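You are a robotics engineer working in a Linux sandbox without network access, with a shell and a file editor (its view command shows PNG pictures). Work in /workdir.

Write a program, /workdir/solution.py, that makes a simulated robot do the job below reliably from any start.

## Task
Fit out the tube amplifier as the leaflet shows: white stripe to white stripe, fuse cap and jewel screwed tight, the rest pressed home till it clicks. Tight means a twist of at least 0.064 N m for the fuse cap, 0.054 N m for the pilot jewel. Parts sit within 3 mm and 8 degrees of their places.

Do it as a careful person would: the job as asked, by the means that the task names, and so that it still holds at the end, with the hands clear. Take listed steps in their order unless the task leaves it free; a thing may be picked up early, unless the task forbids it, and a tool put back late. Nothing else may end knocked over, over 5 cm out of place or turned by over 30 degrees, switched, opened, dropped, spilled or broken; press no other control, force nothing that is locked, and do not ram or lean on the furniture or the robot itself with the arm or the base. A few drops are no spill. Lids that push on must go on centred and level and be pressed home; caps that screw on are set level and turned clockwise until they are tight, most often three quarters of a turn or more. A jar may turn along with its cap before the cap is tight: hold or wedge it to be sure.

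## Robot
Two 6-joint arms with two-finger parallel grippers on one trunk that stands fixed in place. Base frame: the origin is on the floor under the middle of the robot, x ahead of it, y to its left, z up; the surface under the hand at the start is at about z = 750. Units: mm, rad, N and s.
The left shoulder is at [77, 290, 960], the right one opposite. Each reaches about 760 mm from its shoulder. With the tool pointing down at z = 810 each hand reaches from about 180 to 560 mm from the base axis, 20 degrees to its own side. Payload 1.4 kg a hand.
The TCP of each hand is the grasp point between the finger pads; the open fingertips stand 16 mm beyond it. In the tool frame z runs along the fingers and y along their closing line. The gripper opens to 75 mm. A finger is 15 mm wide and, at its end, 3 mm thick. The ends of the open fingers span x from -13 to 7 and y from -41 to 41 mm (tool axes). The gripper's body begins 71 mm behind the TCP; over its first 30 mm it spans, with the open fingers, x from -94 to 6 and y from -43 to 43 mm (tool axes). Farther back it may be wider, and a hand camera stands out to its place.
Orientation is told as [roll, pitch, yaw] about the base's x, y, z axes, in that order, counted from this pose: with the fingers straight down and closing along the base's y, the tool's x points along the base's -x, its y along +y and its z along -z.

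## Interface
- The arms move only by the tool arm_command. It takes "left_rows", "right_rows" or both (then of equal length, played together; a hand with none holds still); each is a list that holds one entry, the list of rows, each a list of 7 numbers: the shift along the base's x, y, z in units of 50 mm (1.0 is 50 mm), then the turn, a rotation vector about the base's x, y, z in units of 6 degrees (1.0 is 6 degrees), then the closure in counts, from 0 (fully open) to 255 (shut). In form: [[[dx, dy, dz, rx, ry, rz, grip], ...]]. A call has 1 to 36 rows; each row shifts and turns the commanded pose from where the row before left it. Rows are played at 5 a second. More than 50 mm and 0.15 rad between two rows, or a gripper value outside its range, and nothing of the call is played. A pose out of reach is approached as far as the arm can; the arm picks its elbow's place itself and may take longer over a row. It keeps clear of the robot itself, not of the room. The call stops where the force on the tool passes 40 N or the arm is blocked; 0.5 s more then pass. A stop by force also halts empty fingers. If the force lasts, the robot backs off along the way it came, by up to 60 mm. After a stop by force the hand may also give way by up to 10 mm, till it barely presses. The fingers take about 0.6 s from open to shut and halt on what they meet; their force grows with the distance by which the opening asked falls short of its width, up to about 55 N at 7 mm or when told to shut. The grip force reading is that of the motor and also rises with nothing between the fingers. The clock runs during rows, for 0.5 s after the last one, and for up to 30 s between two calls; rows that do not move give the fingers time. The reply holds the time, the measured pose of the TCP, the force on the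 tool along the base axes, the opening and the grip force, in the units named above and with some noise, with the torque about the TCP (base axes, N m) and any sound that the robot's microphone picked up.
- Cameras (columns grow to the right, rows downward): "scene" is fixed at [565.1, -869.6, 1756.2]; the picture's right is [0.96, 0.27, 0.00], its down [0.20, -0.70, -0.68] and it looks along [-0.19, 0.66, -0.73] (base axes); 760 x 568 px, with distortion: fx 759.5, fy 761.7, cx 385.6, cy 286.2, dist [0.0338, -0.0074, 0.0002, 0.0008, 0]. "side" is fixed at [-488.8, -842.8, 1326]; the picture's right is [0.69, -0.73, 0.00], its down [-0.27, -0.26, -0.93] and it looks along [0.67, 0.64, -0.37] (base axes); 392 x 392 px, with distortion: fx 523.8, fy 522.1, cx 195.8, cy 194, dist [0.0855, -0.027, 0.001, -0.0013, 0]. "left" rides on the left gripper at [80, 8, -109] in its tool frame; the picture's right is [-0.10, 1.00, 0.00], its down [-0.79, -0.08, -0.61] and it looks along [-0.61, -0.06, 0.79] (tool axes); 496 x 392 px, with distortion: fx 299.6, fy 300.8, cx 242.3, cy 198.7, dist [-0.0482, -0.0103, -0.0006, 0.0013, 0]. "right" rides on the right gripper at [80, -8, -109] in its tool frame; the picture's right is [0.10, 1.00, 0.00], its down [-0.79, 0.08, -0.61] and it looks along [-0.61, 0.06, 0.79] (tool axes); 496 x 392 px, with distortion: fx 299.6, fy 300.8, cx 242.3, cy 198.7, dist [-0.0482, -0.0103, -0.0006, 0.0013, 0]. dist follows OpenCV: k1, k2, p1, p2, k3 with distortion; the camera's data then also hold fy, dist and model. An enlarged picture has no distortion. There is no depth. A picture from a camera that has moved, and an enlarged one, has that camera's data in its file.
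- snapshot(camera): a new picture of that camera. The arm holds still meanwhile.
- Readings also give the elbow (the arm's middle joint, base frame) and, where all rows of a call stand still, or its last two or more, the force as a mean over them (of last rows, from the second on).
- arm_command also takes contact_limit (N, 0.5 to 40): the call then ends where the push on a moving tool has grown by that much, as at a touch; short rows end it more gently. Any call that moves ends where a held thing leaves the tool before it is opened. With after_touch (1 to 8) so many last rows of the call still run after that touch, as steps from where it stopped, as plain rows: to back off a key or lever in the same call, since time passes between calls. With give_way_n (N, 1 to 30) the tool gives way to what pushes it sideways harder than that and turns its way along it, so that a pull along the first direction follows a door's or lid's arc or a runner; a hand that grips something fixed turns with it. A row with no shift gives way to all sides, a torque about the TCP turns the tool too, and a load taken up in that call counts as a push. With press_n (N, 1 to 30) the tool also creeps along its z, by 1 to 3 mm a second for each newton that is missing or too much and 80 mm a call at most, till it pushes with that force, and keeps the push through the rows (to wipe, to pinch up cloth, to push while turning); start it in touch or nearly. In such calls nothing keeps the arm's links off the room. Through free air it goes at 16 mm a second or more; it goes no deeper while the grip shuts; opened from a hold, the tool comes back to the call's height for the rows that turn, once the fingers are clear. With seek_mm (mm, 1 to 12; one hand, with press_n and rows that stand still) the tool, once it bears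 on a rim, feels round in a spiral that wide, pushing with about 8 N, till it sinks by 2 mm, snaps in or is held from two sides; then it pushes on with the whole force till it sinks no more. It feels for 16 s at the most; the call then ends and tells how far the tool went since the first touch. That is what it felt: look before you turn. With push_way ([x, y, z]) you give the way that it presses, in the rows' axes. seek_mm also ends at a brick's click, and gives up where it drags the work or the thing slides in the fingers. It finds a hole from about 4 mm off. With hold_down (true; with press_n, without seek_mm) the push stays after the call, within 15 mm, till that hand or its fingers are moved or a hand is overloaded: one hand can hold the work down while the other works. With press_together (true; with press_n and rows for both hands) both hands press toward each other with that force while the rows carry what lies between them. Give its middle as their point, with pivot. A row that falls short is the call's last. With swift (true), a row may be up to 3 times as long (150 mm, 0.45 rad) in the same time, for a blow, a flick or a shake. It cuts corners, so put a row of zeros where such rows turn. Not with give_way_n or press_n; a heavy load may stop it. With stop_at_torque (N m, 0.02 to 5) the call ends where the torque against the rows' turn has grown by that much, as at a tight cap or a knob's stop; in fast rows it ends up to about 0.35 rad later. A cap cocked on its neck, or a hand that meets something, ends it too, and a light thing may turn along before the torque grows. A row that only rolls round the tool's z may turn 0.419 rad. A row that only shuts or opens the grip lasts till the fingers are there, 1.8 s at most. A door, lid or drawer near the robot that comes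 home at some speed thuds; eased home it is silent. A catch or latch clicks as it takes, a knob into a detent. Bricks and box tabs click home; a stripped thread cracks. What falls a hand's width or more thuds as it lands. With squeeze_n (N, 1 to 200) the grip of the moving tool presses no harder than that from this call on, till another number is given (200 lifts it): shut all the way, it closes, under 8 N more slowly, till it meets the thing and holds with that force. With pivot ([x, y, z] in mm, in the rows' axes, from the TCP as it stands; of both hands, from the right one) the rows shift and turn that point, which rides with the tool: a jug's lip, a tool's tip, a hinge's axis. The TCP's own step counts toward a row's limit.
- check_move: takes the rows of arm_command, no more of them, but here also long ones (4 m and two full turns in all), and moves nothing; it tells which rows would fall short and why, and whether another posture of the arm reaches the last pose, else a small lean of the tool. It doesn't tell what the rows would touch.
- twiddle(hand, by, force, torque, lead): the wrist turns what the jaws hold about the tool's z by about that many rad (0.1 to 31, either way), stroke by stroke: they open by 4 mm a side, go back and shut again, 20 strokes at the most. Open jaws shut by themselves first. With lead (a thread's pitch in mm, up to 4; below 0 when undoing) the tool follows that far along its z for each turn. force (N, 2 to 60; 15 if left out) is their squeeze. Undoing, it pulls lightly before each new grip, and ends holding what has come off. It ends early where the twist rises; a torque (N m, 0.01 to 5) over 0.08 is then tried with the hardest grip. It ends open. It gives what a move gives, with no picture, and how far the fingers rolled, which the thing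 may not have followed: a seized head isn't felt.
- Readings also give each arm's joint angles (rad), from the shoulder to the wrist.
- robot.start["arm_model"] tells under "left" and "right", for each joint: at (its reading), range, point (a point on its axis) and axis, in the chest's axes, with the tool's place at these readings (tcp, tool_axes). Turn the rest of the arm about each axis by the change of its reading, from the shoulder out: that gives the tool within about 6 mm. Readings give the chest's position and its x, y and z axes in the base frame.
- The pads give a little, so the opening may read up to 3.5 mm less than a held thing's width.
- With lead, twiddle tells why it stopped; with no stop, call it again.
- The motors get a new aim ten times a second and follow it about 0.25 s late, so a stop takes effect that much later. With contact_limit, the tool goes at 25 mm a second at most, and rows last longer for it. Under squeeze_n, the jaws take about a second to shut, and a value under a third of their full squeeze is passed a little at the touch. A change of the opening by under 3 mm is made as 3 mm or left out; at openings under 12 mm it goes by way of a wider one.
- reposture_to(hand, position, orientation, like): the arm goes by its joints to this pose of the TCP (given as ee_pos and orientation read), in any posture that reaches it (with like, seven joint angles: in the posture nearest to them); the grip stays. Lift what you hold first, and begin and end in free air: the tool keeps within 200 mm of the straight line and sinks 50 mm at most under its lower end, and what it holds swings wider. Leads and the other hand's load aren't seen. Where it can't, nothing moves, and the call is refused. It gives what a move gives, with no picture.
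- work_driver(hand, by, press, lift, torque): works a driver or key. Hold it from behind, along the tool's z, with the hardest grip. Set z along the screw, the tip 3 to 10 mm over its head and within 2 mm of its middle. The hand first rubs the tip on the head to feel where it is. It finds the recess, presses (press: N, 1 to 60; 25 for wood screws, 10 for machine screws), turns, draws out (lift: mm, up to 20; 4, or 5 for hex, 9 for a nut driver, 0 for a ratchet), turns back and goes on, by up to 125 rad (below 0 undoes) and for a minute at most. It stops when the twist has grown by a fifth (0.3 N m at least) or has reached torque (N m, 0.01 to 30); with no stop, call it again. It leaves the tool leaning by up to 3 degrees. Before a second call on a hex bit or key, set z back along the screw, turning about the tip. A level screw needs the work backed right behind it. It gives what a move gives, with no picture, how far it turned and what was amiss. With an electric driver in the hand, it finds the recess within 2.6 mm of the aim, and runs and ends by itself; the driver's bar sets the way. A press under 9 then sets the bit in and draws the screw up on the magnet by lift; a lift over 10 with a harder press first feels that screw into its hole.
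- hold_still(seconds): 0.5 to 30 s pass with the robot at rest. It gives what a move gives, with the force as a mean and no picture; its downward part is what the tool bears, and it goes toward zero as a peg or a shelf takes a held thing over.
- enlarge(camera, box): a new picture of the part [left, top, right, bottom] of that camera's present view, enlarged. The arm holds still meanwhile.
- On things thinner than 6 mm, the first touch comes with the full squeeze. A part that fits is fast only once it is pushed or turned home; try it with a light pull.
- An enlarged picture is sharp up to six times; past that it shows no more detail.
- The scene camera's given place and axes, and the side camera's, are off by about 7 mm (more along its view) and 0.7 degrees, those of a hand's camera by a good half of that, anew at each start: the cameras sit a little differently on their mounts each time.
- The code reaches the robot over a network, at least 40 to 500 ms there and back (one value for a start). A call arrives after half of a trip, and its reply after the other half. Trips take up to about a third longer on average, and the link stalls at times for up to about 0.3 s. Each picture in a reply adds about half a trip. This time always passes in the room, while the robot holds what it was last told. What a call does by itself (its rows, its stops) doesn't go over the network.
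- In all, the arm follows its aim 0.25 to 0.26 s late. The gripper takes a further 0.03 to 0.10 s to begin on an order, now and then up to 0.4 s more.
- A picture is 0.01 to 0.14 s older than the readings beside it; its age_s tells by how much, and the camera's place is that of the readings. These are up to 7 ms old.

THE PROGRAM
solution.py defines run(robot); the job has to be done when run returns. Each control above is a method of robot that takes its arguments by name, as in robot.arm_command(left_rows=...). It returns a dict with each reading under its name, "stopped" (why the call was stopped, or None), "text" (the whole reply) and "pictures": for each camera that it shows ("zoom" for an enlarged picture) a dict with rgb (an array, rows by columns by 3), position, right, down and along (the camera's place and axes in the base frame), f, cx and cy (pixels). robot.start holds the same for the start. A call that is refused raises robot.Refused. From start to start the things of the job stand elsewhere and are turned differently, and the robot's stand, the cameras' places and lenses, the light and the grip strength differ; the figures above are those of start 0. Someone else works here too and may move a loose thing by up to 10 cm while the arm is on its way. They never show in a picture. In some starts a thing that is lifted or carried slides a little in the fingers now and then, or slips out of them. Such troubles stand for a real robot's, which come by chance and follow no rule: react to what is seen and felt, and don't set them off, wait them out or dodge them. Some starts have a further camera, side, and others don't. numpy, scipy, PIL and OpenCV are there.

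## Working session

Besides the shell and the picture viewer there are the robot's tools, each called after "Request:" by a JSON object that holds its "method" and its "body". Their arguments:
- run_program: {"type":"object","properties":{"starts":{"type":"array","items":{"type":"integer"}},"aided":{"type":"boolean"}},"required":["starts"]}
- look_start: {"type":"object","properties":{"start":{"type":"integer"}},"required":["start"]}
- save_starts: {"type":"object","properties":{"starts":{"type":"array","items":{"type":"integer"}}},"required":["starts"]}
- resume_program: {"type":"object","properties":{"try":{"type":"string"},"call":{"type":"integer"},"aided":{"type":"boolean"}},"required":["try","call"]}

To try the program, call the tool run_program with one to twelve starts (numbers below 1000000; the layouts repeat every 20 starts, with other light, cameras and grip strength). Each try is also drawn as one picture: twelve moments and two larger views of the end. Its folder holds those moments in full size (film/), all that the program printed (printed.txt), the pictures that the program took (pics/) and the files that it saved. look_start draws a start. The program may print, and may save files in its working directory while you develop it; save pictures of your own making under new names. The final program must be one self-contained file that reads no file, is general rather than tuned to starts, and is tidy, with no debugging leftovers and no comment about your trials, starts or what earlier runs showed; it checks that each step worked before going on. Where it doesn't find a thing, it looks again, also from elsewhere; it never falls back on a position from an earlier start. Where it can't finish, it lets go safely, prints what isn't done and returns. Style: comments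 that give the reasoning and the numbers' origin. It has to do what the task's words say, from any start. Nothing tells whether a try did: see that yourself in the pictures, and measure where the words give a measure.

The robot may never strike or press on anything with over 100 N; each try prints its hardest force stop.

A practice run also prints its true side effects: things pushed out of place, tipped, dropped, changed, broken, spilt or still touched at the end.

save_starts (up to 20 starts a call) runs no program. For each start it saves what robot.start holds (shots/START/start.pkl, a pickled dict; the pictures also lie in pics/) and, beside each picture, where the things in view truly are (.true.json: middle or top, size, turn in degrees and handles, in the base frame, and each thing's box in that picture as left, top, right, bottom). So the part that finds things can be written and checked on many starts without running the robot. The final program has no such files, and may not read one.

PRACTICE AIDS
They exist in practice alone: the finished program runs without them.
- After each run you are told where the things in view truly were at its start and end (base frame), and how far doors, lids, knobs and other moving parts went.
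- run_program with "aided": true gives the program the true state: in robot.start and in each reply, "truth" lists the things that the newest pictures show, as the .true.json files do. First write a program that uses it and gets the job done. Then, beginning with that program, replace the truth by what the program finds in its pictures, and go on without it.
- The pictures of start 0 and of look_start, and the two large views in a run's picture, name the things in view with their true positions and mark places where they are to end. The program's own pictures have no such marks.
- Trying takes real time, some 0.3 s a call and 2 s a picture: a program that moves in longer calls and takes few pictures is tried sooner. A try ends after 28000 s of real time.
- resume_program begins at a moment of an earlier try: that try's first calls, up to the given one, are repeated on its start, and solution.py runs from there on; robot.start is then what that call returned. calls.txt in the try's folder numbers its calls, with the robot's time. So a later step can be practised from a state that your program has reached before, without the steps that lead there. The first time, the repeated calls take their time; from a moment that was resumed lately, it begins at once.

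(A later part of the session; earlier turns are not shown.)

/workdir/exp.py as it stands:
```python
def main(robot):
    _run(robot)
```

```bash
cd /workdir && ls && wc -l src/* && cat build.sh && cat exp_bare.py && cat dev.py
```

```text
ba0.py
build.sh
calls.py
dev.py
devlib.py
ds.py
exp.py
exp_bare.py
exp_entry.py
exp_parts.py
fing.py
fr2.py
fric.py
kin.py
lib.py
ln.sh
logs.py
mc.py
mont.py
off1.py
off2.py
ph.sh
pics
relook.py
replay.py
runs
rz.py
shots
shp.py
solution.py
src
st1.py
st2.py
st3.py
st4.py
st5.py
st6.py
start0
stiff.py
stiff2.py
stiff3.py
sub.py
summ.py
survey.py
sv.py
t.py
t2.py
tmp
views.py
vw.py
   70 src/1_geometry.py
  227 src/2_model.py
  161 src/3_vision.py
  100 src/4_arm.py
   96 src/5_bench.py
  192 src/6_hand.py
  143 src/7_find.py
  396 src/8_job.py
  124 src/9_run.py
 1509 total
#!/bin/bash
# ./build.sh exp.py -> dev build ; ./build.sh -> final build
cd /workdir
if [ -n "$1" ]; then cat src/*.py dev.py "$@" > solution.py; else cat src/*.py > solution.py; fi
python3 -c "import ast;ast.parse(open('/workdir/solution.py').read())"
def main(robot):
    job = Job(robot, list(LEAFLET))
    for hand in job.hands:
        hand.calibrate()
        for v in Job.OVERVIEWS: job.send(hand, v); hand.look()
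        job.send(hand, Job.VIEWPOINTS[0]); hand.look()
    job.bench.things += true_bench()[1]
    v = int(abs(robot.start['left_ee_pos'][0]) * 10) % 2
    print('variant', v); M = []
    moves = ((FUSE, 'fuse holder', (-35, 245, 0)), (PREAMP, 'V1', (-30, -245, 0)), (PREAMP, 'V1', (-35, -110, DECK)), (POWER, 'inner black socket', (28, 305, 0))) if v else \
            ((FUSE, 'fuse holder', (-10, 75, DECK)), (PREAMP, 'V1', (32, -305, 0)), (KNOB, 'volume', (-30, -58, DECK)), (RECTIFIER, 'brown socket', (-30, 245, 0)))
    for kind, name, spot in moves:
        j = job.choose(kind, SOCKETS[name]); job.use(j.hand); CUR[0] = j
        print('===== moving', kind.name, j.hand.side, j.tilt, j.yaw, spot)
        j.take(); j.part = Thing(kind.shape, pose(spot)); j.ring = None; j.put_back(); CUR[0] = None; M.append((j.part, kind))
    for p, kind in M: p.kind = kind.bare
    job.survey()
    print('FOUND', [(t.kind.name, bool(t.kind.ring), t.pose[:3, 3].round(1)) for t in job.bench.things if t.kind])
    job.use(None)

# ======================= development only =======================
import pickle, os, time, traceback
np.set_printoptions(precision=2, suppress=True, linewidth=200)
class Rec:
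    def __init__(s, robot):
        s.robot = robot; s.start = robot.start; s.log = []; s.Refused = robot.Refused
    def __getattr__(s, name):
        def f(**kw):
            t = time.time(); r = getattr(s.robot, name)(**kw); r['real'] = time.time() - t
            for p in r.get('pictures', {}).values(): p['n'] = len(s.log) + 1
            s.log.append((name, kw, r)); return r
        return f
    def save(s):
        L = [(n, kw, {k: ({c: {a: b for a, b in p.items() if a != 'rgb'} for c, p in v.items()} if k == 'pictures' else v) for k, v in r.items()}) for n, kw, r in s.log]
        pickle.dump((s.start, L), open('log.pkl', 'wb'))
REC = None
_print = print; LOGF = None
def print(*a, **k):
    _print(*a, **k, file=LOGF, flush=True) if LOGF else _print(*a, **k)
def deg(step): return np.r_[step[:3], np.degrees(step[3:])]
OVER = [0]
def overlay(views, placing, tag, out='.'):
    ims = []
    for pic, pts, ways in views:
        im = cv2.resize(np.clip(pic.rgb[..., ::-1], 0, 255).astype(np.uint8), None, fx=1.5, fy=1.5, interpolation=cv2.INTER_CUBIC)
        for u in pic.project(carry(placing, pts)):
            cv2.circle(im, tuple(np.round(((u + .5) * 1.5 - .5) * 16).astype(int)), 12, (0, 255, 0), -1, cv2.LINE_AA, 4)
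        ims.append(im)
    H = max(i.shape[0] for i in ims)
    ims = [np.pad(i, ((0, H - i.shape[0]), (0, 0), (0, 0))) for i in ims][:4]
    OVER[0] += 1
    cv2.imwrite(f'{out}/ov{OVER[0]:03d}_{tag}.jpg', np.hstack(ims), [cv2.IMWRITE_JPEG_QUALITY, 88])
_fit = fit
OUT = '.'; VERB = True; DRAW = True
def fit(edges_in_view, guess, covariance, coarse=True):
    import sys
    t = time.time(); r = _fit(edges_in_view, guess, covariance, coarse)
    who = sys._getframe(1).f_code.co_name + '/' + sys._getframe(2).f_code.co_name
    placing = guess @ moved(np.eye(4), r.step)
    if DRAW: overlay(edges_in_view(placing), placing, who.replace('/', '-'), OUT)
    sd = deg(np.sqrt(np.diag(inv(r.information + inv(covariance)))))
    if VERB: print(f'   fit ov{OVER[0]:03d} #{len(REC.log) if REC else 0} {who} step {deg(r.step)} sd {sd} share {r.share:.2f} n {r.count} {time.time() - t:.1f}s')
    return r
def show(h, tag=''):
    r = h.reply; T = h.tool
    e = np.degrees(Rotation.from_matrix(T[:3, :3] @ FINGERS_DOWN).as_euler('xyz'))
    print(f"#{len(REC.log)} {tag} t {r['time_s']} tool {T[:3, 3]} {e} F {h.reading('force')} T {h.reading('wrist_torque')} op {h.reading('opening')} gf {h.reading('gripper_force')} {r['stopped'] or ''}")
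def said(h):
    print('   SAID:', ' | '.join(l for l in h.reply['text'].split('\n') if not l.startswith(('left_', 'right_', 'chest', 'time_s'))))
TRUE_PARTS = [('fuse', 388, 195), ('fuse cap', 328, 195), ('jewel', 328, 257)] + [('knob', 328, y) for y in (-235, -297, -359)] + \
    [('preamp tube', 392, y) for y in (-235, -297, -359)] + [('shield', 456, y) for y in (-235, -297, -359)] + \
    [('power tube', 454, 257), ('power tube', 454, 319), ('filter can', 388, 319), ('rectifier', 454, 195)]
KINDS = {k.name: k for k, _ in LEAFLET}
def true_bench():
    b = Bench(pose((392, -20, 759.8))); parts = []
    for k, x, y in TRUE_PARTS:
        t = Thing(KINDS[k].standing, pose((x - 392, y + 20, 0)), KINDS[k]); parts.append(t); b.things.append(t)
    return b, parts
CUR = [None]
_steer = Hand.steer
def steer(h, aims, *a, **k):
    import sys
    r = _steer(h, aims, *a, **k); f = sys._getframe(1); names = []
    while f and len(names) < 3:
        if f.f_code.co_name not in ('glide', '<listcomp>'): names.append(f.f_code.co_name)
        f = f.f_back
    if names[0] == 'look': return r
    c = CUR[0]
    if c and c.hand is not h: c = None
    if c and h.held: P = h.part; d = deg(change(c.goal, P)); w = 'part'
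    elif c and c.tilt is not None and c.part in h.bench.things: d = deg(change(grasp(c.part, c.tilt, c.yaw), h.tool)); w = 'grip'
    else: T = h.tool; d = np.r_[T[:3, 3], np.degrees(Rotation.from_matrix(T[:3, :3] @ FINGERS_DOWN).as_euler('xyz'))]; w = 'tool'
    F = lambda v, n=1: ' '.join(f'{x:.{n}f}' for x in v)
    print(f"#{len(REC.log)} {'<'.join(names)} t{h.reply['time_s']:.0f} {w} [{F(d[:3])}] [{F(d[3:])}] lag [{F(change(h.read, h.aim)[:3], 0)}] F [{F(h.reading('force'), 0)}] Tz {h.reading('wrist_torque')[2]:.2f} op {h.reading('opening')} {h.reply.get('heard', '')} {r or ''}")
    return r
Hand.steer = steer
_mark = mark_turn
def mark_turn(*a, **k):
    r = _mark(*a, **k); print('   mark', None if r is None else round(np.degrees(r), 1)); return r
_run = run
_bring = Fitting.bring
def bring(j):
    print('=====', j.kind.name, j.hand.side, j.part.pose[:2, 3], j.tilt, j.yaw, 'swing', round(np.degrees(j.swing)), 'spare', j.spare, 't', j.hand.reply['time_s']); CUR[0] = j
    return _bring(j)
Fitting.bring = bring
_fasten = Fitting.fasten
def fasten(j):
    _fasten(j); print('DONE', j.kind.name); CUR[0] = None
Fitting.fasten = fasten
_init = Trouble.__init__
def tinit(e, *a): _init(e, *a); print('TROUBLE', *a); _print('TROUBLE', *a, len(REC.log))
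Trouble.__init__ = tinit
_find = find_parts
def find_parts(views, wanted, known, misses, anywhere=False):
    global DRAW, VERB
    pickle.dump(([({k: v for k, v in p.__dict__.items() if k != '_distances'}, c) for p, c in views]), open(f'views{len(REC.log)}.pkl', 'wb'))
    keep = DRAW, VERB; DRAW = VERB = False; parts = _find(views, wanted, known, misses, anywhere); DRAW, VERB = keep
    T = true_bench()[1]
    print('SURVEY', len(parts), 'of', len(wanted), [round(float(min(norm(q.pose[:2, 3] - p.pose[:2, 3]) for q in T if q.kind.name == p.kind.name)), 1) for p in parts])
    return parts
_locate = locate_chassis
def locate_chassis(robot):
    c = _locate(robot); print('CHASSIS', deg(change(pose((392, -20, 759.8)), c))); return c
def run(robot):
    global REC, LOGF
    LOGF = open('dev.txt', 'w')
    REC = Rec(robot)
    t0 = time.time()
    try: main(REC)
    except Exception: print(traceback.format_exc()); _print(traceback.format_exc()[-600:])
    finally: REC.save(); print('real time', round(time.time() - t0), 'in calls', round(sum(l[2]['real'] for l in REC.log)))
```

```bash
cd /workdir && cat src/1* src/2*
```

```text
"""Fit out the Club 15 tube amplifier in the order of its leaflet."""
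from dataclasses import dataclass, field, replace
from functools import cache, cached_property
from itertools import groupby

import cv2
import numpy as np
from scipy.ndimage import maximum_filter1d
from scipy.spatial.transform import Rotation

# ---------------------------------------------------------------------------------------------
# Poses are 4 x 4 matrices. A small change is six numbers: a shift (mm) and a turn (rad).
# ---------------------------------------------------------------------------------------------
UP = np.array([0.0, 0.0, 1.0])
FINGERS_DOWN = np.diag([-1.0, 1.0, -1.0])   # the tool's axes at roll, pitch and yaw zero
inv = np.linalg.inv
norm = np.linalg.norm


def turn(vector):
    return Rotation.from_rotvec(vector).as_matrix()


def pose(position=(0, 0, 0), axes=np.eye(3)):
    matrix = np.eye(4)
    matrix[:3, :3], matrix[:3, 3] = axes, position
    return matrix


def moved(matrix, step):
    """The pose shifted, and turned about its own origin; the step is in the parent's axes."""
    return pose(matrix[:3, 3] + step[:3], turn(step[3:]) @ matrix[:3, :3])


def raised(matrix, height):
    return pose(height * UP) @ matrix


def change(start, end):
    """The step for which moved(start, step) is end."""
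    spin = Rotation.from_matrix(end[:3, :3] @ start[:3, :3].T).as_rotvec()
    return np.r_[end[:3, 3] - start[:3, 3], spin]


def carry(matrix, points):
    return np.asarray(points, float) @ matrix[:3, :3].T + matrix[:3, 3]


def attitude(tilt, yaw):
    """The tool's axes with the fingers leaning forward by tilt and turned by yaw (degrees)."""
    return Rotation.from_euler("xyz", [0, -tilt, yaw], degrees=True).as_matrix() @ FINGERS_DOWN


def heading(tool):
    """The tool's yaw in degrees."""
    return np.degrees(np.arctan2(-tool[0, 1], tool[1, 1]))


def spread(shift, spin):
    """A covariance from standard deviations in mm and degrees (one number or three each)."""
    return np.diag(np.r_[np.broadcast_to(shift, 3), np.radians(np.broadcast_to(spin, 3))] ** 2)


def unit(vectors):
    return vectors / np.maximum(norm(vectors, axis=-1, keepdims=True), 1e-9)


class Trouble(Exception):
    """A step did not work, and the reason."""


# ---------------------------------------------------------------------------------------------
# What the things look like, in mm, measured with the cameras. Only shapes stand here: where
# the chassis and the parts are is found anew in the pictures. The chassis frame has its origin
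# under the middle of the chassis, x toward its back, y toward the fuse end and z up.
# ---------------------------------------------------------------------------------------------
@dataclass
class Shape:
    """A round thing that stands on z = 0."""
    drums: list                                  # (radius, foot, top): its solid body
    rims: list                                   # (radius, height): circles that show as edges
    walls: list = field(default_factory=list)    # (radius, foot, top): sides that show as edges
    glass: list = field(default_factory=list)    # drums that take up room but hide nothing
    mark: tuple = None                           # (x, z, 1) of a white stripe, (x, z, -1) of a pointer
    flutes: int = 0                              # so many hollows run down its side, one along x

    @property
    def height(self):
        return max(top for _, _, top in self.drums + self.glass)

    @property
    def radius(self):
        return max(radius for radius, _, _ in self.drums + self.glass)

    def __add__(self, other):
        return Shape(self.drums + other.drums, self.rims + other.rims, self.walls + other.walls,
                     self.glass + other.glass, self.mark, self.flutes)


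def post(radius, height, bore=None, mark=None):
    rims = [(radius, 0), (radius, height)] + ([(bore, height)] if bore else [])
    return Shape([(radius, 0, height)], rims, [(radius, 0, height)], mark=mark)


@dataclass(eq=False)
class Thing:
    shape: Shape
    pose: np.ndarray
    kind: "Kind" = None


DECK = 45.0                                      # the height of the chassis' top
OCTAL, NOVAL = post(16.85, 10, 10.4, (-13.6, 10, 1)), post(12.8, 14, 11.35)
FUSE_HOLDER, LAMP = post(7.4, 22, 3.7), post(5.0, 11)
SHAFT = Shape([(3, 0, 12), (6, 0, 2)], [(2.9, 11.6)], [(2.95, 2, 11.6)])
SOCKETS = {name: Thing(shape, pose((x, y, DECK))) for name, shape, x, y in (
    ("fuse holder", FUSE_HOLDER, -48, 80), ("pilot lamp", LAMP, -56, 26),
    ("volume", SHAFT, -54, -30), ("treble", SHAFT, -54, -82), ("bass", SHAFT, -54, -134),
    ("V1", NOVAL, -8, -90), ("V2", NOVAL, -8, -30), ("V3", NOVAL, -8, 30),
    ("outer black socket", OCTAL, 44, -62), ("inner black socket", OCTAL, 44, 0),
    ("brown socket", OCTAL, 44, 62), ("blue socket", OCTAL, -26, 130))}
TABLE = -10.0                                    # chassis and parts stand on a board 10 mm thick
# The board, the chassis and its two transformers, as lowest and highest corner.
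BLOCKS = np.array([[(-104, -374, TABLE), (104, 374, 0)],
                   [(-75, -170, 0), (75, 170, DECK)],
                   [(6, 96, DECK), (68, 162, 106)],
                   [(13, -160, DECK), (66, -108, 92)]], float)
DECK_CORNERS = [(-74.8, -169.7, DECK), (74.7, -169.7, DECK), (74.7, 169.6, DECK), (-74.8, 169.6, DECK)]
BOARD_CORNERS = [(-104.3, -374.2, 0), (104, -374.2, 0), (104, 374.2, 0), (-104.3, 374.2, 0)]


@dataclass(eq=False)
class Kind:
    """A kind of part and how it is handled. Heights on the chassis are those of its foot."""
    name: str
    shape: Shape
    ring: Shape                # the wooden ring that it stands in on the board, if any
    tips: float                # how far above its foot the fingertips end
    mouth: float               # its height over the deck when it meets its socket's rim
    seat: float                # its height over the deck when it is home
    paint: list                # (radius, height, lightness, redness): circles of a telling colour
    fixing: str = "click"      # "click", "thread" or "loose"
    own_paint: list = None     # its own colours, where the telling one is that of its ring

    @cached_property
    def bare(self):
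        """The same part out of its ring, as after a slip."""
        return replace(self, ring=None, paint=self.own_paint or self.paint)

    @property
    def standing(self):
        return self.shape + self.ring if self.ring else self.shape

    @property
    def from_afar(self):
        """Flutes don't show at a distance; the rims then look round, at their mean radius."""
        scale = 0.955 if self.shape.flutes else 1
        return replace(self.standing, flutes=0, rims=[(scale * radius, z) for radius, z in self.standing.rims])


def octal(radius, drums, rims, walls=(), glass=()):
    """A part on an eight-pin base of this radius."""
    return Shape([(radius, 10, 28), *drums], [(radius, 10), (radius, 28), *rims],
                 [(radius, 10, 28), *walls], [(10, 0, 10), *glass], (-radius - 0.2, 19, 1))


# Of the glass tubes, the mica discs inside show best. Colours are logarithms of ratios, counted
# from the board's grey, so that they hold in any light.
FUSE = Kind("fuse", Shape([(3.15, 0, 32)], [(3.15, 0.3), (3.15, 6.8), (3.15, 25.6), (3.15, 32.1)],
                          [(3.1, 0, 6.5), (2.95, 7, 25), (3.1, 25.5, 32)]),
            post(10, 12.7), 24, 22, 1.3, [(8, 12.7, 0.5, 0.55)], "loose", [(1.5, 32, 0.5, 0.1)])
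FUSE_CAP = Kind("fuse cap", Shape([(11.7, 0, 20.2), (10.7, 0, 21.3)], [(11.7, 0.5), (11.65, 20.2), (10.7, 21.4)],
                                  [(11.8, 0, 20)]), None, 7, 22, 15.7, [(9.5, 21.3, -0.8, 0.1)], "thread")
JEWEL = Kind("jewel", Shape([(9.3, 0, 13.8), (8.3, 0, 15), (6, 15, 19)], [(9.5, 0.2), (9.3, 13.8), (8.3, 15.2)],
                            [(9.5, 0, 14)]), None, 4, 11, 0.2, [(3, 19, -0.2, 1.6)], "thread")
KNOB = Kind("knob", Shape([(10.4, 0, 16.8), (9.35, 0, 17.8)], [(11.2, 0.6), (11.2, 16.8), (10.05, 17.8)],
                          [(11.2, 0.6, 16.8)], [(11, 0, 17.8)], (6.5, 17.8, -1), 8),
            None, 4, 12, 2.4, [(6, 17.8, 0.9, 0.1)])
PREAMP = Kind("preamp tube", Shape([(9.2, 13.8, 50)], [(10.45, 5.7), (9.25, 13.8), (9.3, 36.5)],
                                   [(10.9, 6, 45)], [(10.9, 0, 57)]),
              post(16, 12.8), 28, 9, 2.7, [(14, 12.8, 0.45, 0.55)], own_paint=[(8, 36.5, 0.3, 0.1)])
SHIELD = Kind("shield", Shape([(14.7, 0, 62.2), (13.6, 0, 63.2)], [(14.8, 0), (14.7, 62.2), (13.6, 63.2), (6, 63.2)],
                              [(14.75, 0, 62)]), None, 36, 14, 0.7, [(10, 63.2, 0.5, 0.1), (3, 63.2, -1.1, 0.2)])
POWER = Kind("power tube", octal(16, [(11.9, 35.5, 84)], [(12.8, 35.2), (12, 70.8)], glass=[(15, 28, 92)]),
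             post(17, 10), 50, 10, 0.3, [(16, 19, -1.1, 0.15)])
RECTIFIER = Kind("rectifier", octal(16, [(11.8, 37.5, 92)], [(11.9, 37.4), (11.85, 79.9)], glass=[(19.5, 28, 100)]),
                 post(17, 10), 55, 10, 0.3, [(16, 19, -1.1, 0.8)])
CAN = Kind("filter can", octal(17.45, [(17.7, 28, 77), (15.9, 77, 80)], [(17.75, 77), (15.95, 80)], [(17.7, 28, 77)]),
           post(17, 10), 50, 10, 0.3, [(17.7, 45, 0.15, -0.7)])

LEAFLET = [(FUSE, "fuse holder"), (FUSE_CAP, "fuse holder"), (JEWEL, "pilot lamp"),
           (KNOB, "volume"), (KNOB, "treble"), (KNOB, "bass"),
           (PREAMP, "V1"), (PREAMP, "V2"), (PREAMP, "V3"), (SHIELD, "V1"), (SHIELD, "V2"), (SHIELD, "V3"),
           (POWER, "outer black socket"), (POWER, "inner black socket"),
           (CAN, "blue socket"), (RECTIFIER, "brown socket")]

# One finger in the tool frame, y counted outward from its pad: its slanted far edge and the
# outer side of its straight near edge. These two lines are its outline for the hand camera.
FINGER_FAR = np.array([(5, -0.3, 16), (-5.15, -0.3, 16), (-19.9, 0, 0), (-39.8, 1.5, -22), (-50.5, 2.3, -33)])
FINGER_NEAR = np.array([(6, 3, 15), (6.2, 4.7, 5), (5.5, 7.4, -8), (6.3, 13.4, -25), (5.7, 21.1, -42)])
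FINGER_ROOT = np.array([(6, 29, -58), (6, 0, -58), (-94, 2, -58)])
TIP = 16.0                                       # the fingertips' reach beyond the TCP


def outward(angle):
    return np.stack([np.cos(angle), np.sin(angle), 0 * angle], -1)


def circle(radius, height):
    """Points on a level circle, and the circle's direction at each."""
    out = outward(np.linspace(0, 2 * np.pi, int(np.clip(4 * radius, 16, 40)), endpoint=False))
    return radius * out + height * UP, np.cross(UP, out)


def line(corners, pitch):
    """Points along a chain of straight lines, and the direction at each."""
    points, ways = [], []
    for start, end in zip(np.array(corners[:-1], float), np.array(corners[1:], float)):
        count = max(2, int(norm(end - start) / pitch))
        points.append(start + np.outer((np.arange(count) + 0.5) / count, end - start))
        ways.append(np.tile(unit(end - start), (count, 1)))
    return np.vstack(points), np.vstack(ways)


def fluted(radius, height, flutes):
    """Points along a fluted rim, whose hollows go in by 9 % of the radius."""
    corners = np.arange(2 * flutes + 1)
    radii = radius * np.where(corners % 2, 1, 0.91)
    return line(radii[:, None] * outward(corners * np.pi / flutes) + height * UP, 2)


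def joined(edges):
    return tuple(np.vstack([np.zeros((0, 3))] + [edge[k] for edge in edges]) for k in (0, 1))


def outline(thing, eye):
    """The edges that a round thing could show to an eye, hidden ones included."""
    flutes = thing.shape.flutes
    edges = [fluted(*rim, flutes) if flutes else circle(*rim) for rim in thing.shape.rims]
    x, y, _ = carry(inv(thing.pose), eye)
    for radius, foot, top in thing.shape.walls:
        if np.hypot(x, y) > 2.5 * radius:        # from right above, a wall has no outline
            for side in (1, -1):
                angle = np.arctan2(y, x) + side * np.arccos(radius / np.hypot(x, y))
                if flutes:                       # the outline is the nearest ridge
                    angle = (np.floor(angle * flutes / (2 * np.pi)) + 0.5) * 2 * np.pi / flutes
                rim = radius * outward(angle)
                edges.append(line([rim + foot * UP, rim + top * UP], 2.5))
    points, ways = joined(edges)
    return carry(thing.pose, points), ways @ thing.pose[:3, :3].T


def hidden(points, eye, things, blocks=()):
    """Which points lie behind one of the things or blocks. Solids count 0.3 mm smaller, so
    that they don't hide their own edges."""
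    covered = np.zeros(len(points), bool)
    for thing in things:
        back = inv(thing.pose)
        start = carry(back, points)
        ray = carry(back, eye) - start + 1e-9
        square, along = (ray[:, :2] ** 2).sum(1), (start[:, :2] * ray[:, :2]).sum(1)
        for radius, foot, top in thing.shape.drums:
            root = along ** 2 - square * ((start[:, :2] ** 2).sum(1) - (radius - 0.3) ** 2)
            half = np.sqrt(np.maximum(root, 0))
            ends = (np.array([[foot + 0.3], [top - 0.3]]) - start[:, 2]) / ray[:, 2]
            enter = np.maximum.reduce([(-along - half) / square, ends.min(0), 0 * half])
            leave = np.minimum.reduce([(-along + half) / square, ends.max(0), 0 * half + 1])
            covered |= leave > enter
    for low, high in blocks:
        ends = (np.array([low + 0.4, high - 0.4])[:, None] - points) / (eye - points + 1e-9)
        covered |= ends.max(0).min(1) > np.maximum(ends.min(0).max(1), 0)
    return covered


def fingers(points, opening):
    """A finger's points placed on both fingers."""
    return [(points + (0, opening / 2, 0)) * (1, side, 1) for side in (1, -1)]


def gripper(opening):
    """Points on the surface of the gripper and its camera, in the tool frame."""
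    levels = np.arange(TIP, -59, -4)
    far = np.interp(-levels, (-16, 0, 22, 35, 58), (-5, -20, -40, -58, -86))
    thick = np.interp(-levels, (-16, 8, 25, 58), (3, 7.4, 13.4, 29))
    finger = joined([line([(6, 0, z), (6, y, z), (x, 2, z), (6, 0, z)], 5) for x, y, z in zip(far, thick, levels)])[0]
    wide = max(43, opening / 2 + 29)
    body = [line([(6, wide, z), (-94, wide, z), (-94, -wide, z), (6, -wide, z), (6, wide, z)], 10)[0]
            for z in (-60, -80, -100)]
    camera = np.array(np.meshgrid(*[(-25, -8, 8, 25)] * 3)).reshape(3, -1).T + (80, 0, -115)
    return np.vstack([*fingers(finger, opening), *body, camera])


def surface(thing, lower=0):
    """Points on the surface of a round thing, as if it were some mm lower."""
    return carry(thing.pose, np.vstack([circle(radius, height - lower)[0]
                                        for radius, foot, top in thing.shape.drums + thing.shape.glass
                                        for height in np.linspace(foot, top, 2 + int((top - foot) / 15))]))
```

```bash
cd /workdir && cat src/3* src/4* src/5*
```

```text
# ---------------------------------------------------------------------------------------------
# Fitting a model's edges to pictures
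# ---------------------------------------------------------------------------------------------
class Picture:
    BINS = 8                                     # directions that edges are sorted into

    def __init__(self, shot):
        self.rgb = shot["rgb"].astype(np.float32)
        # The square root evens out the contrast of edges in light and in shadow.
        self.tone = cv2.GaussianBlur(np.sqrt(self.rgb + 4), (0, 0), 0.7)
        self.focal = np.array([shot["f"], shot.get("fy", shot["f"])])
        self.centre = np.array([shot["cx"], shot["cy"]])
        self.dist = shot.get("dist", np.zeros(5))
        self.size = np.array(self.rgb.shape[1::-1])
        axes = Rotation.from_matrix(np.array([shot["right"], shot["down"], shot["along"]]).T)
        self.told = pose(shot["position"], axes.as_matrix())
        self.covered = np.zeros(self.rgb.shape[:2], np.uint8)    # by the gripper
        self._distances = None

    def project(self, points):
        """Pixels of points given in the camera's frame."""
        depth = np.maximum(points[..., 2], 5.0)
        x, y = points[..., 0] / depth, points[..., 1] / depth
        square = np.minimum(x * x + y * y, 1.5)  # farther out, the lens formula folds back
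        k1, k2, p1, p2, k3 = self.dist
        radial = 1 + square * (k1 + square * (k2 + square * k3))
        bent = np.stack([x * radial + 2 * p1 * x * y + p2 * (square + 2 * x * x),
                         y * radial + p1 * (square + 2 * y * y) + 2 * p2 * x * y], -1)
        return bent * self.focal + self.centre

    def cover(self, points):
        """Marks the hull of these points, and 2 mm around it, as hidden by the gripper."""
        hull = cv2.convexHull(np.rint(self.project(points)).astype(np.int32))
        cv2.fillConvexPoly(self.covered, hull, 1)
        cv2.polylines(self.covered, [hull], True, 1, int(4 * self.focal[0] / points[:, 2].max()))

    def shows(self, pixels, border=4):
        return ((pixels >= border) & (pixels < self.size - border - 1)).all(-1)

    def clear(self, pixels):
        return self.shows(pixels) & (self.at(self.covered, pixels) == 0)

    def at(self, layer, pixels):
        index = np.clip(np.rint(pixels).astype(int), 0, self.size - 1)
        return layer[index[..., 1], index[..., 0]]

    def edge_distance(self, pixels, ways):
        """How far each pixel is from an edge that runs its way."""
        if self._distances is None:
            slopes = [cv2.Sobel(self.tone, cv2.CV_32F, dx, 1 - dx) for dx in (1, 0)]
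            best = np.hypot(*slopes).argmax(2)[..., None]
            dx, dy = (np.take_along_axis(slope, best, 2)[..., 0] for slope in slopes)
            edges = cv2.Canny((100 * dx).astype(np.int16), (100 * dy).astype(np.int16),
                              120, 240, L2gradient=True) > 0
            runs = np.arctan2(dx, -dy) * self.BINS / np.pi
            self._distances = np.stack([cv2.distanceTransform(
                (~edges | (abs((runs - k + 4) % self.BINS - 4) > 1)).astype(np.uint8), cv2.DIST_L2, 3)
                for k in range(self.BINS)], -1)
        bins = np.rint(np.arctan2(ways[..., 1], ways[..., 0]) * self.BINS / np.pi).astype(int) % self.BINS
        index = np.clip(np.rint(pixels).astype(int), 0, self.size - 1)
        return np.where(self.shows(pixels), self._distances[index[..., 1], index[..., 0], bins], 99)

    def edge_across(self, pixels, normals, reach):
        """The offset along each normal to the likeliest edge within reach, and its contrast."""
        steps = np.arange(-reach - 1, reach + 1.01, 0.5)
        profile = 0
        for beside in (-1, 0, 1):
            spots = (pixels + beside * normals[:, ::-1] * (1, -1))[:, None] + steps[:, None] * normals[:, None]
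            profile = profile + cv2.remap(self.tone, spots.astype(np.float32), None, cv2.INTER_CUBIC,
                                          borderMode=cv2.BORDER_REPLICATE) / 3
        slope = norm(profile[:, 2:] - profile[:, :-2], axis=2)
        before, here, after, steps = slope[:, :-2], slope[:, 1:-1], slope[:, 2:], steps[2:-2]
        merit = np.where((here > before) & (here >= after), np.minimum(here, 2.0), 0)
        merit *= np.exp(-0.5 * (steps / (0.6 * reach)) ** 2)
        best = np.arange(len(pixels)), merit.argmax(1)
        bend = np.minimum(before[best] - 2 * here[best] + after[best], -1e-6)
        offset = steps[best[1]] + np.clip(0.25 * (before[best] - after[best]) / bend, -0.5, 0.5)
        return offset, np.where(merit[best] > 0, here[best], 0)


@dataclass
class Fit:
    step: np.ndarray           # how the model has to be moved from the guess
    information: np.ndarray    # the inverse covariance that the pictures alone give
    share: float               # the part of the model's edges that the pictures confirm
    count: int                 # how many points of its edges were in view


def mismatch(picture, placings, points, ways, limit):
    """For each placing of the model in the camera's frame, how far its edges lie from those in
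    the picture: 0 on them, 1 at the limit (pixels) or farther."""
    axes, origins = placings[:, :3, :3].transpose(0, 2, 1), placings[:, None, :3, 3]
    pixels = picture.project(points @ axes + origins)
    ahead = picture.project((points + ways) @ axes + origins)
    return np.minimum(picture.edge_distance(pixels, ahead - pixels) / limit, 1).mean(1)


def search(views, guess, covariance):
    """A coarse step for the model. Steps are drawn from what is known of it, and the drawing
    narrows round by round to those that match best."""
    draw = np.random.default_rng(0).multivariate_normal
    mean, width, weight = np.zeros(6), 1.5 * covariance, inv(covariance)
    for limit in (12, 10, 8, 6, 5, 4, 3, 3):
        steps = draw(mean, width, 500, check_valid="ignore")
        placings = np.tile(np.eye(4), (len(steps), 1, 1))
        placings[:, :3, :3], placings[:, :3, 3] = turn(steps[:, 3:]), steps[:, :3]
        cost = 0.002 * ((steps @ weight) * steps).sum(1)
        for picture, points, ways in views:
            thin = slice(None, None, 1 + len(points) // 200)
            cost += mismatch(picture, guess @ placings, points[thin], ways[thin], limit) / len(views)
        best = steps[np.argsort(cost)[:30]]
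        mean, width = best[:10].mean(0), 1.3 * np.cov(best.T) + 0.15 * width
    return mean


def refine(views, guess, covariance, step, reaches):
    """Gauss-Newton steps that pull the model's edges onto those of the pictures."""
    weight = inv(covariance)
    for reach in reaches:
        information, pull, confirmed = np.zeros((6, 6)), np.zeros(6), []
        for picture, points, ways in views:
            arms = points @ turn(step[3:]).T
            spots = arms + step[:3]
            pixels = picture.project(carry(guess, spots))
            slopes = np.stack([picture.project(carry(guess, spots + 0.1 * axis)) - pixels
                               for axis in np.eye(3)], -1) / 0.1
            normals = unit(np.einsum("nij,nj->ni", slopes, ways @ turn(step[3:]).T))[:, ::-1] * (1, -1)
            offset, contrast = picture.edge_across(pixels, normals, reach)
            across = np.einsum("ni,nij->nj", normals, slopes)
            jacobian = np.c_[across, np.cross(arms, across)]
            # Contrast under 0.25 is grain. Edges far from the model's are other things'.
            trust = np.clip((contrast - 0.25) / 0.6, 0, 1) / (1 + (offset / (0.3 * reach)) ** 2)
            information += jacobian.T @ (trust[:, None] * jacobian)
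            pull += jacobian.T @ (trust * offset)
            confirmed += list((contrast > 0.35) & (abs(offset) < 1.0))
        step = step + np.linalg.solve(information + weight, pull - weight @ step)
    return Fit(step, information, float(np.mean(confirmed)), len(confirmed))


def fit(edges_in_view, guess, covariance, coarse=True):
    """Fits a model whose frame is guessed to lie at `guess` in the camera's.

    edges_in_view(placing) lists (picture, points, directions) for a placing of the model. The
    fit starts from the guess and from the coarse search's result, and the better one stands.
    """
    def views_at(step):
        return [view for view in edges_in_view(guess @ moved(np.eye(4), step)) if len(view[1]) >= 6]

    best = Fit(np.zeros(6), np.zeros((6, 6)), 0.0, 0)
    views = views_at(best.step)
    if not views:
        return best
    for step in [best.step] + ([search(views, guess, covariance)] if coarse else []):
        rough = refine(views, guess, covariance, step, (6, 5, 4, 3, 3))
        fine_views = views_at(rough.step)
        if fine_views:
            result = refine(fine_views, guess, covariance, rough.step, (3, 2.5, 2, 2, 2))
            best = max(best, result, key=lambda found: found.share)
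    return best


# ---------------------------------------------------------------------------------------------
# The arm's geometry, and how far it stands from where it reads
# ---------------------------------------------------------------------------------------------
class Linkage:
    """One arm as robot.start describes it. `base` is the robot's base in the working frame."""
    STIFFNESS = 1000.0 * np.array([80, 80, 80, 10, 10, 10])    # N mm per rad, from force against lag

    def __init__(self, start, side, base):
        model = start["arm_model"][side]
        chest = base @ pose(start["chest position"], np.array(start["chest axes"]).T)
        self.joints = [j for j, axis in enumerate(model["axis"]) if any(axis)]
        self.axes = unit(np.array(model["axis"])[self.joints]) @ chest[:3, :3].T
        self.points = carry(chest, model["point"])[self.joints]
        self.rest = np.array(model["at"])[self.joints]
        self.range = np.array(model["range"])[self.joints]
        axes = Rotation.from_matrix(np.array(model["tool_axes"]).T).as_matrix()
        self.tool = chest @ pose(model["tcp"], axes)

    def forward(self, angles):
        """The tool's pose, its change with each joint, and a point on each joint's axis."""
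        chain, axes, points = np.eye(4), [], []
        for axis, point, spin in zip(self.axes, self.points, turn(self.axes * (angles - self.rest)[:, None])):
            axes.append(chain[:3, :3] @ axis)
            points.append(carry(chain, point))
            chain = chain @ pose(point - spin @ point, spin)
        tool = chain @ self.tool
        return tool, np.c_[np.cross(axes, tool[:3, 3] - points), axes].T, np.array(points)

    def solve(self, target, start=None):
        """Joint angles for a pose, and the room (rad) that the tightest joint has left."""
        angles = self.rest if start is None else start
        scale = np.array([1, 1, 1, 200, 200, 200])                   # a hand is 200 mm long
        for _ in range(40):
            tool, jacobian, _ = self.forward(angles)
            miss, jacobian = scale * change(tool, target), scale[:, None] * jacobian
            if norm(miss) < 0.2:
                return angles, min((angles - self.range[:, 0]).min(), (self.range[:, 1] - angles).min())
            step = np.linalg.solve(jacobian.T @ jacobian + 25 * np.eye(6), jacobian.T @ miss)
            angles = angles + step * min(1, 0.4 / abs(step).max())
        return angles, -1.0

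    def pushing(self, target, force, start=None):
        """The command under which the tool stays at the target while it pushes straight down.
        The joints are so soft that it lies about 3 mm lower and 3 mm nearer for each newton;
        a command straight below the target would shove the work sideways."""
        angles = self.solve(target, start)[0]
        tool, jacobian, _ = self.forward(angles)
        return moved(target, change(tool, self.forward(angles - force * jacobian[2] / self.STIFFNESS)[0]))


class PoseError:
    """Learns the step from the tool's pose as read to its pose as seen.

    A Gaussian process: most of the step comes from the joints' zero points and from sag, which
    hold for all postures; the rest changes slowly with posture, or from move to move (play).
    """
    ZERO, SAG = 0.035, 0.02          # rad: the readings are off by 2 to 6 degrees in all
    CHASSIS = np.diag([10, 10, 8, 0, 0, 0.04])    # how far off its first placing may be
    SLOW, SPAN = spread(1.5, 0.4), 0.6           # the part that changes over so many rad
    PLAY = spread(0.5, 0.15)

    def __init__(self, linkage):
        self.linkage = linkage
        self.looks = []              # (angles, causes, step, covariance)
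        self._solved = None

    def causes(self, angles):
        tool, jacobian, points = self.linkage.forward(angles)
        # A joint sags with the lever of the hand's weight about it; 300 mm is a usual lever.
        levers = (np.cross(jacobian[3:].T, (tool[:3, 3] + points[-1]) / 2 - points) @ UP) / 300
        chassis = self.CHASSIS.copy()
        chassis[:3, 5] = chassis[5, 5] * np.cross(UP, tool[:3, 3] - self.linkage.tool[:3, 3])
        return np.c_[self.ZERO * jacobian, self.SAG * jacobian * levers, chassis]

    def shared(self, angles, causes):
        """The covariance between the step at these angles and the step at each look."""
        return np.hstack([np.zeros((6, 0))] + [
            causes @ look[1].T + self.SLOW * np.exp(-0.5 * (norm(angles - look[0]) / self.SPAN) ** 2)
            for look in self.looks])

    def add(self, angles, step, covariance):
        # A look in nearly the same posture replaces the older one.
        self.looks = [look for look in self.looks if norm(look[0] - angles) > 0.05][-59:]
        self.looks.append((angles, self.causes(angles), step, covariance))
        table = np.vstack([self.shared(*look[:2]) for look in self.looks])
        for k, look in enumerate(self.looks):
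            table[6 * k:6 * k + 6, 6 * k:6 * k + 6] += look[3] + self.PLAY
        self._solved = inv(table)

    def predict(self, angles):
        """The step to expect at these joint angles, and its covariance."""
        causes = self.causes(angles)
        covariance = causes @ causes.T + self.SLOW + self.PLAY
        if not self.looks:
            return np.zeros(6), covariance
        shared = self.shared(angles, causes)
        gain = shared @ self._solved
        return gain @ np.concatenate([look[2] for look in self.looks]), covariance - gain @ shared.T


# ---------------------------------------------------------------------------------------------
# The bench: everything below works in the chassis frame
# ---------------------------------------------------------------------------------------------
STRAIGHT_EDGES = joined([line(corners + corners[:1], 6) for corners in (DECK_CORNERS, BOARD_CORNERS)])


class Bench:
    """Where the robot stands as seen from the chassis, and what stands on chassis and board."""

    def __init__(self, chassis):
        self.base = inv(chassis)
        self.things = list(SOCKETS.values())

    def edges(self, eye, in_front=()):
        """The edges of all that stands still, as far as an eye can see them."""
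        points, ways = joined([STRAIGHT_EDGES] + [outline(thing, eye) for thing in self.things])
        shown = ~hidden(points, eye, self.things + list(in_front), BLOCKS)
        return points[shown], ways[shown]

    def solids(self, points, ignore=()):
        """For each solid on the bench: how far beside it the points are, and the height of its top."""
        yield np.zeros(len(points)), TABLE
        for low, high in BLOCKS:
            yield norm(np.maximum(np.maximum(low - points, points - high), 0)[:, :2], axis=1), high[2]
        for thing in self.things:
            if thing not in ignore:
                out = norm(points[:, :2] - thing.pose[:2, 3], axis=1)
                for radius, _, top in thing.shape.drums + thing.shape.glass:
                    yield np.maximum(out - radius, 0), thing.pose[2, 3] + top

    def gaps(self, points, ignore=()):
        """How near the points come to each solid."""
        return np.array([np.hypot(beside, np.maximum(points[:, 2] - top, 0)).min()
                         for beside, top in self.solids(points, ignore)])

    def lift(self, points, margin):
        """How far the points have to be raised to be a margin clear of everything."""
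        return max(top + margin - points[beside < margin, 2].min(initial=np.inf)
                   for beside, top in self.solids(points))


def in_view(pictures, placing, points, ways):
    """For each picture, the points of a placed model that it shows."""
    spots = carry(placing, points)
    views = []
    for picture in pictures:
        shown = (spots[:, 2] > 30) & picture.clear(picture.project(spots))
        views.append((picture, points[shown], ways[shown]))
    return views


def place_camera(pictures, camera, pivot, covariance, edges, coarse=True):
    """Corrects a camera's pose by the edges in its pictures. It gives the fit, whose step
    (about the pivot) is the camera's, and the corrected pose."""
    def edges_in_view(placing):
        points, ways = edges(pivot + inv(placing)[:3, 3])
        return in_view(pictures, placing, points - pivot, ways)

    found = fit(edges_in_view, inv(camera) @ pose(pivot), covariance, coarse)
    undone = inv(moved(np.eye(4), found.step))
    found.step = change(np.eye(4), undone)
    return found, pose(pivot) @ undone @ pose(-pivot) @ camera


def place_thing(pictures, camera, thing, covariance, others, coarse=True):
    """Corrects a thing's pose by its edges. The covariance is in the thing's own frame."""
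    def edges_in_view(placing):
        placed = Thing(thing.shape, camera @ placing)
        points, ways = outline(placed, camera[:3, 3])
        shown = ~hidden(points, camera[:3, 3], [placed, *others], BLOCKS)
        return in_view(pictures, placing, carry(inv(placed.pose), points[shown]), ways[shown] @ placed.pose[:3, :3])

    found = fit(edges_in_view, inv(camera) @ thing.pose, covariance, coarse)
    return found, thing.pose @ moved(np.eye(4), found.step)


def mark_turn(picture, camera, thing, within, others=()):
    """By how much (rad) a thing's stripe or pointer is turned from where its pose puts it, or
    None if it doesn't show within so many degrees. The marks are 1.4 to 3.6 mm wide."""
    x, z, sign = thing.shape.mark
    degrees = np.arange(-180, 180)
    points = carry(thing.pose, x * outward(np.radians(degrees)) + z * UP)
    pixels = picture.project(carry(inv(camera), points))
    tone = sign * np.log(picture.at(cv2.GaussianBlur(picture.rgb, (0, 0), 1.5), pixels).min(1) + 8)
    shown = picture.clear(pixels) & ~hidden(points, camera[:3, 3], [thing, *others], BLOCKS)
    flank = int(np.degrees(3.8 / abs(x)))
    contrast = tone - np.maximum(np.roll(tone, flank), np.roll(tone, -flank))
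    contrast *= shown & np.roll(shown, flank) & np.roll(shown, -flank) & (abs(degrees) <= within + flank)
    peak = np.argmax(contrast)
    near = peak + np.arange(-flank, flank + 1)
    # A mark's contrast is 1 to 2, a glint's up to 0.5. A mark that is partly hidden reads askew.
    if contrast[peak] < 0.65 or not shown[(peak + np.array([-1.5, 1.5]) * flank).astype(int) % 360].all():
        return None
    return np.radians(near[contrast[near % 360] > contrast[peak] / 2].mean() - 180)
```

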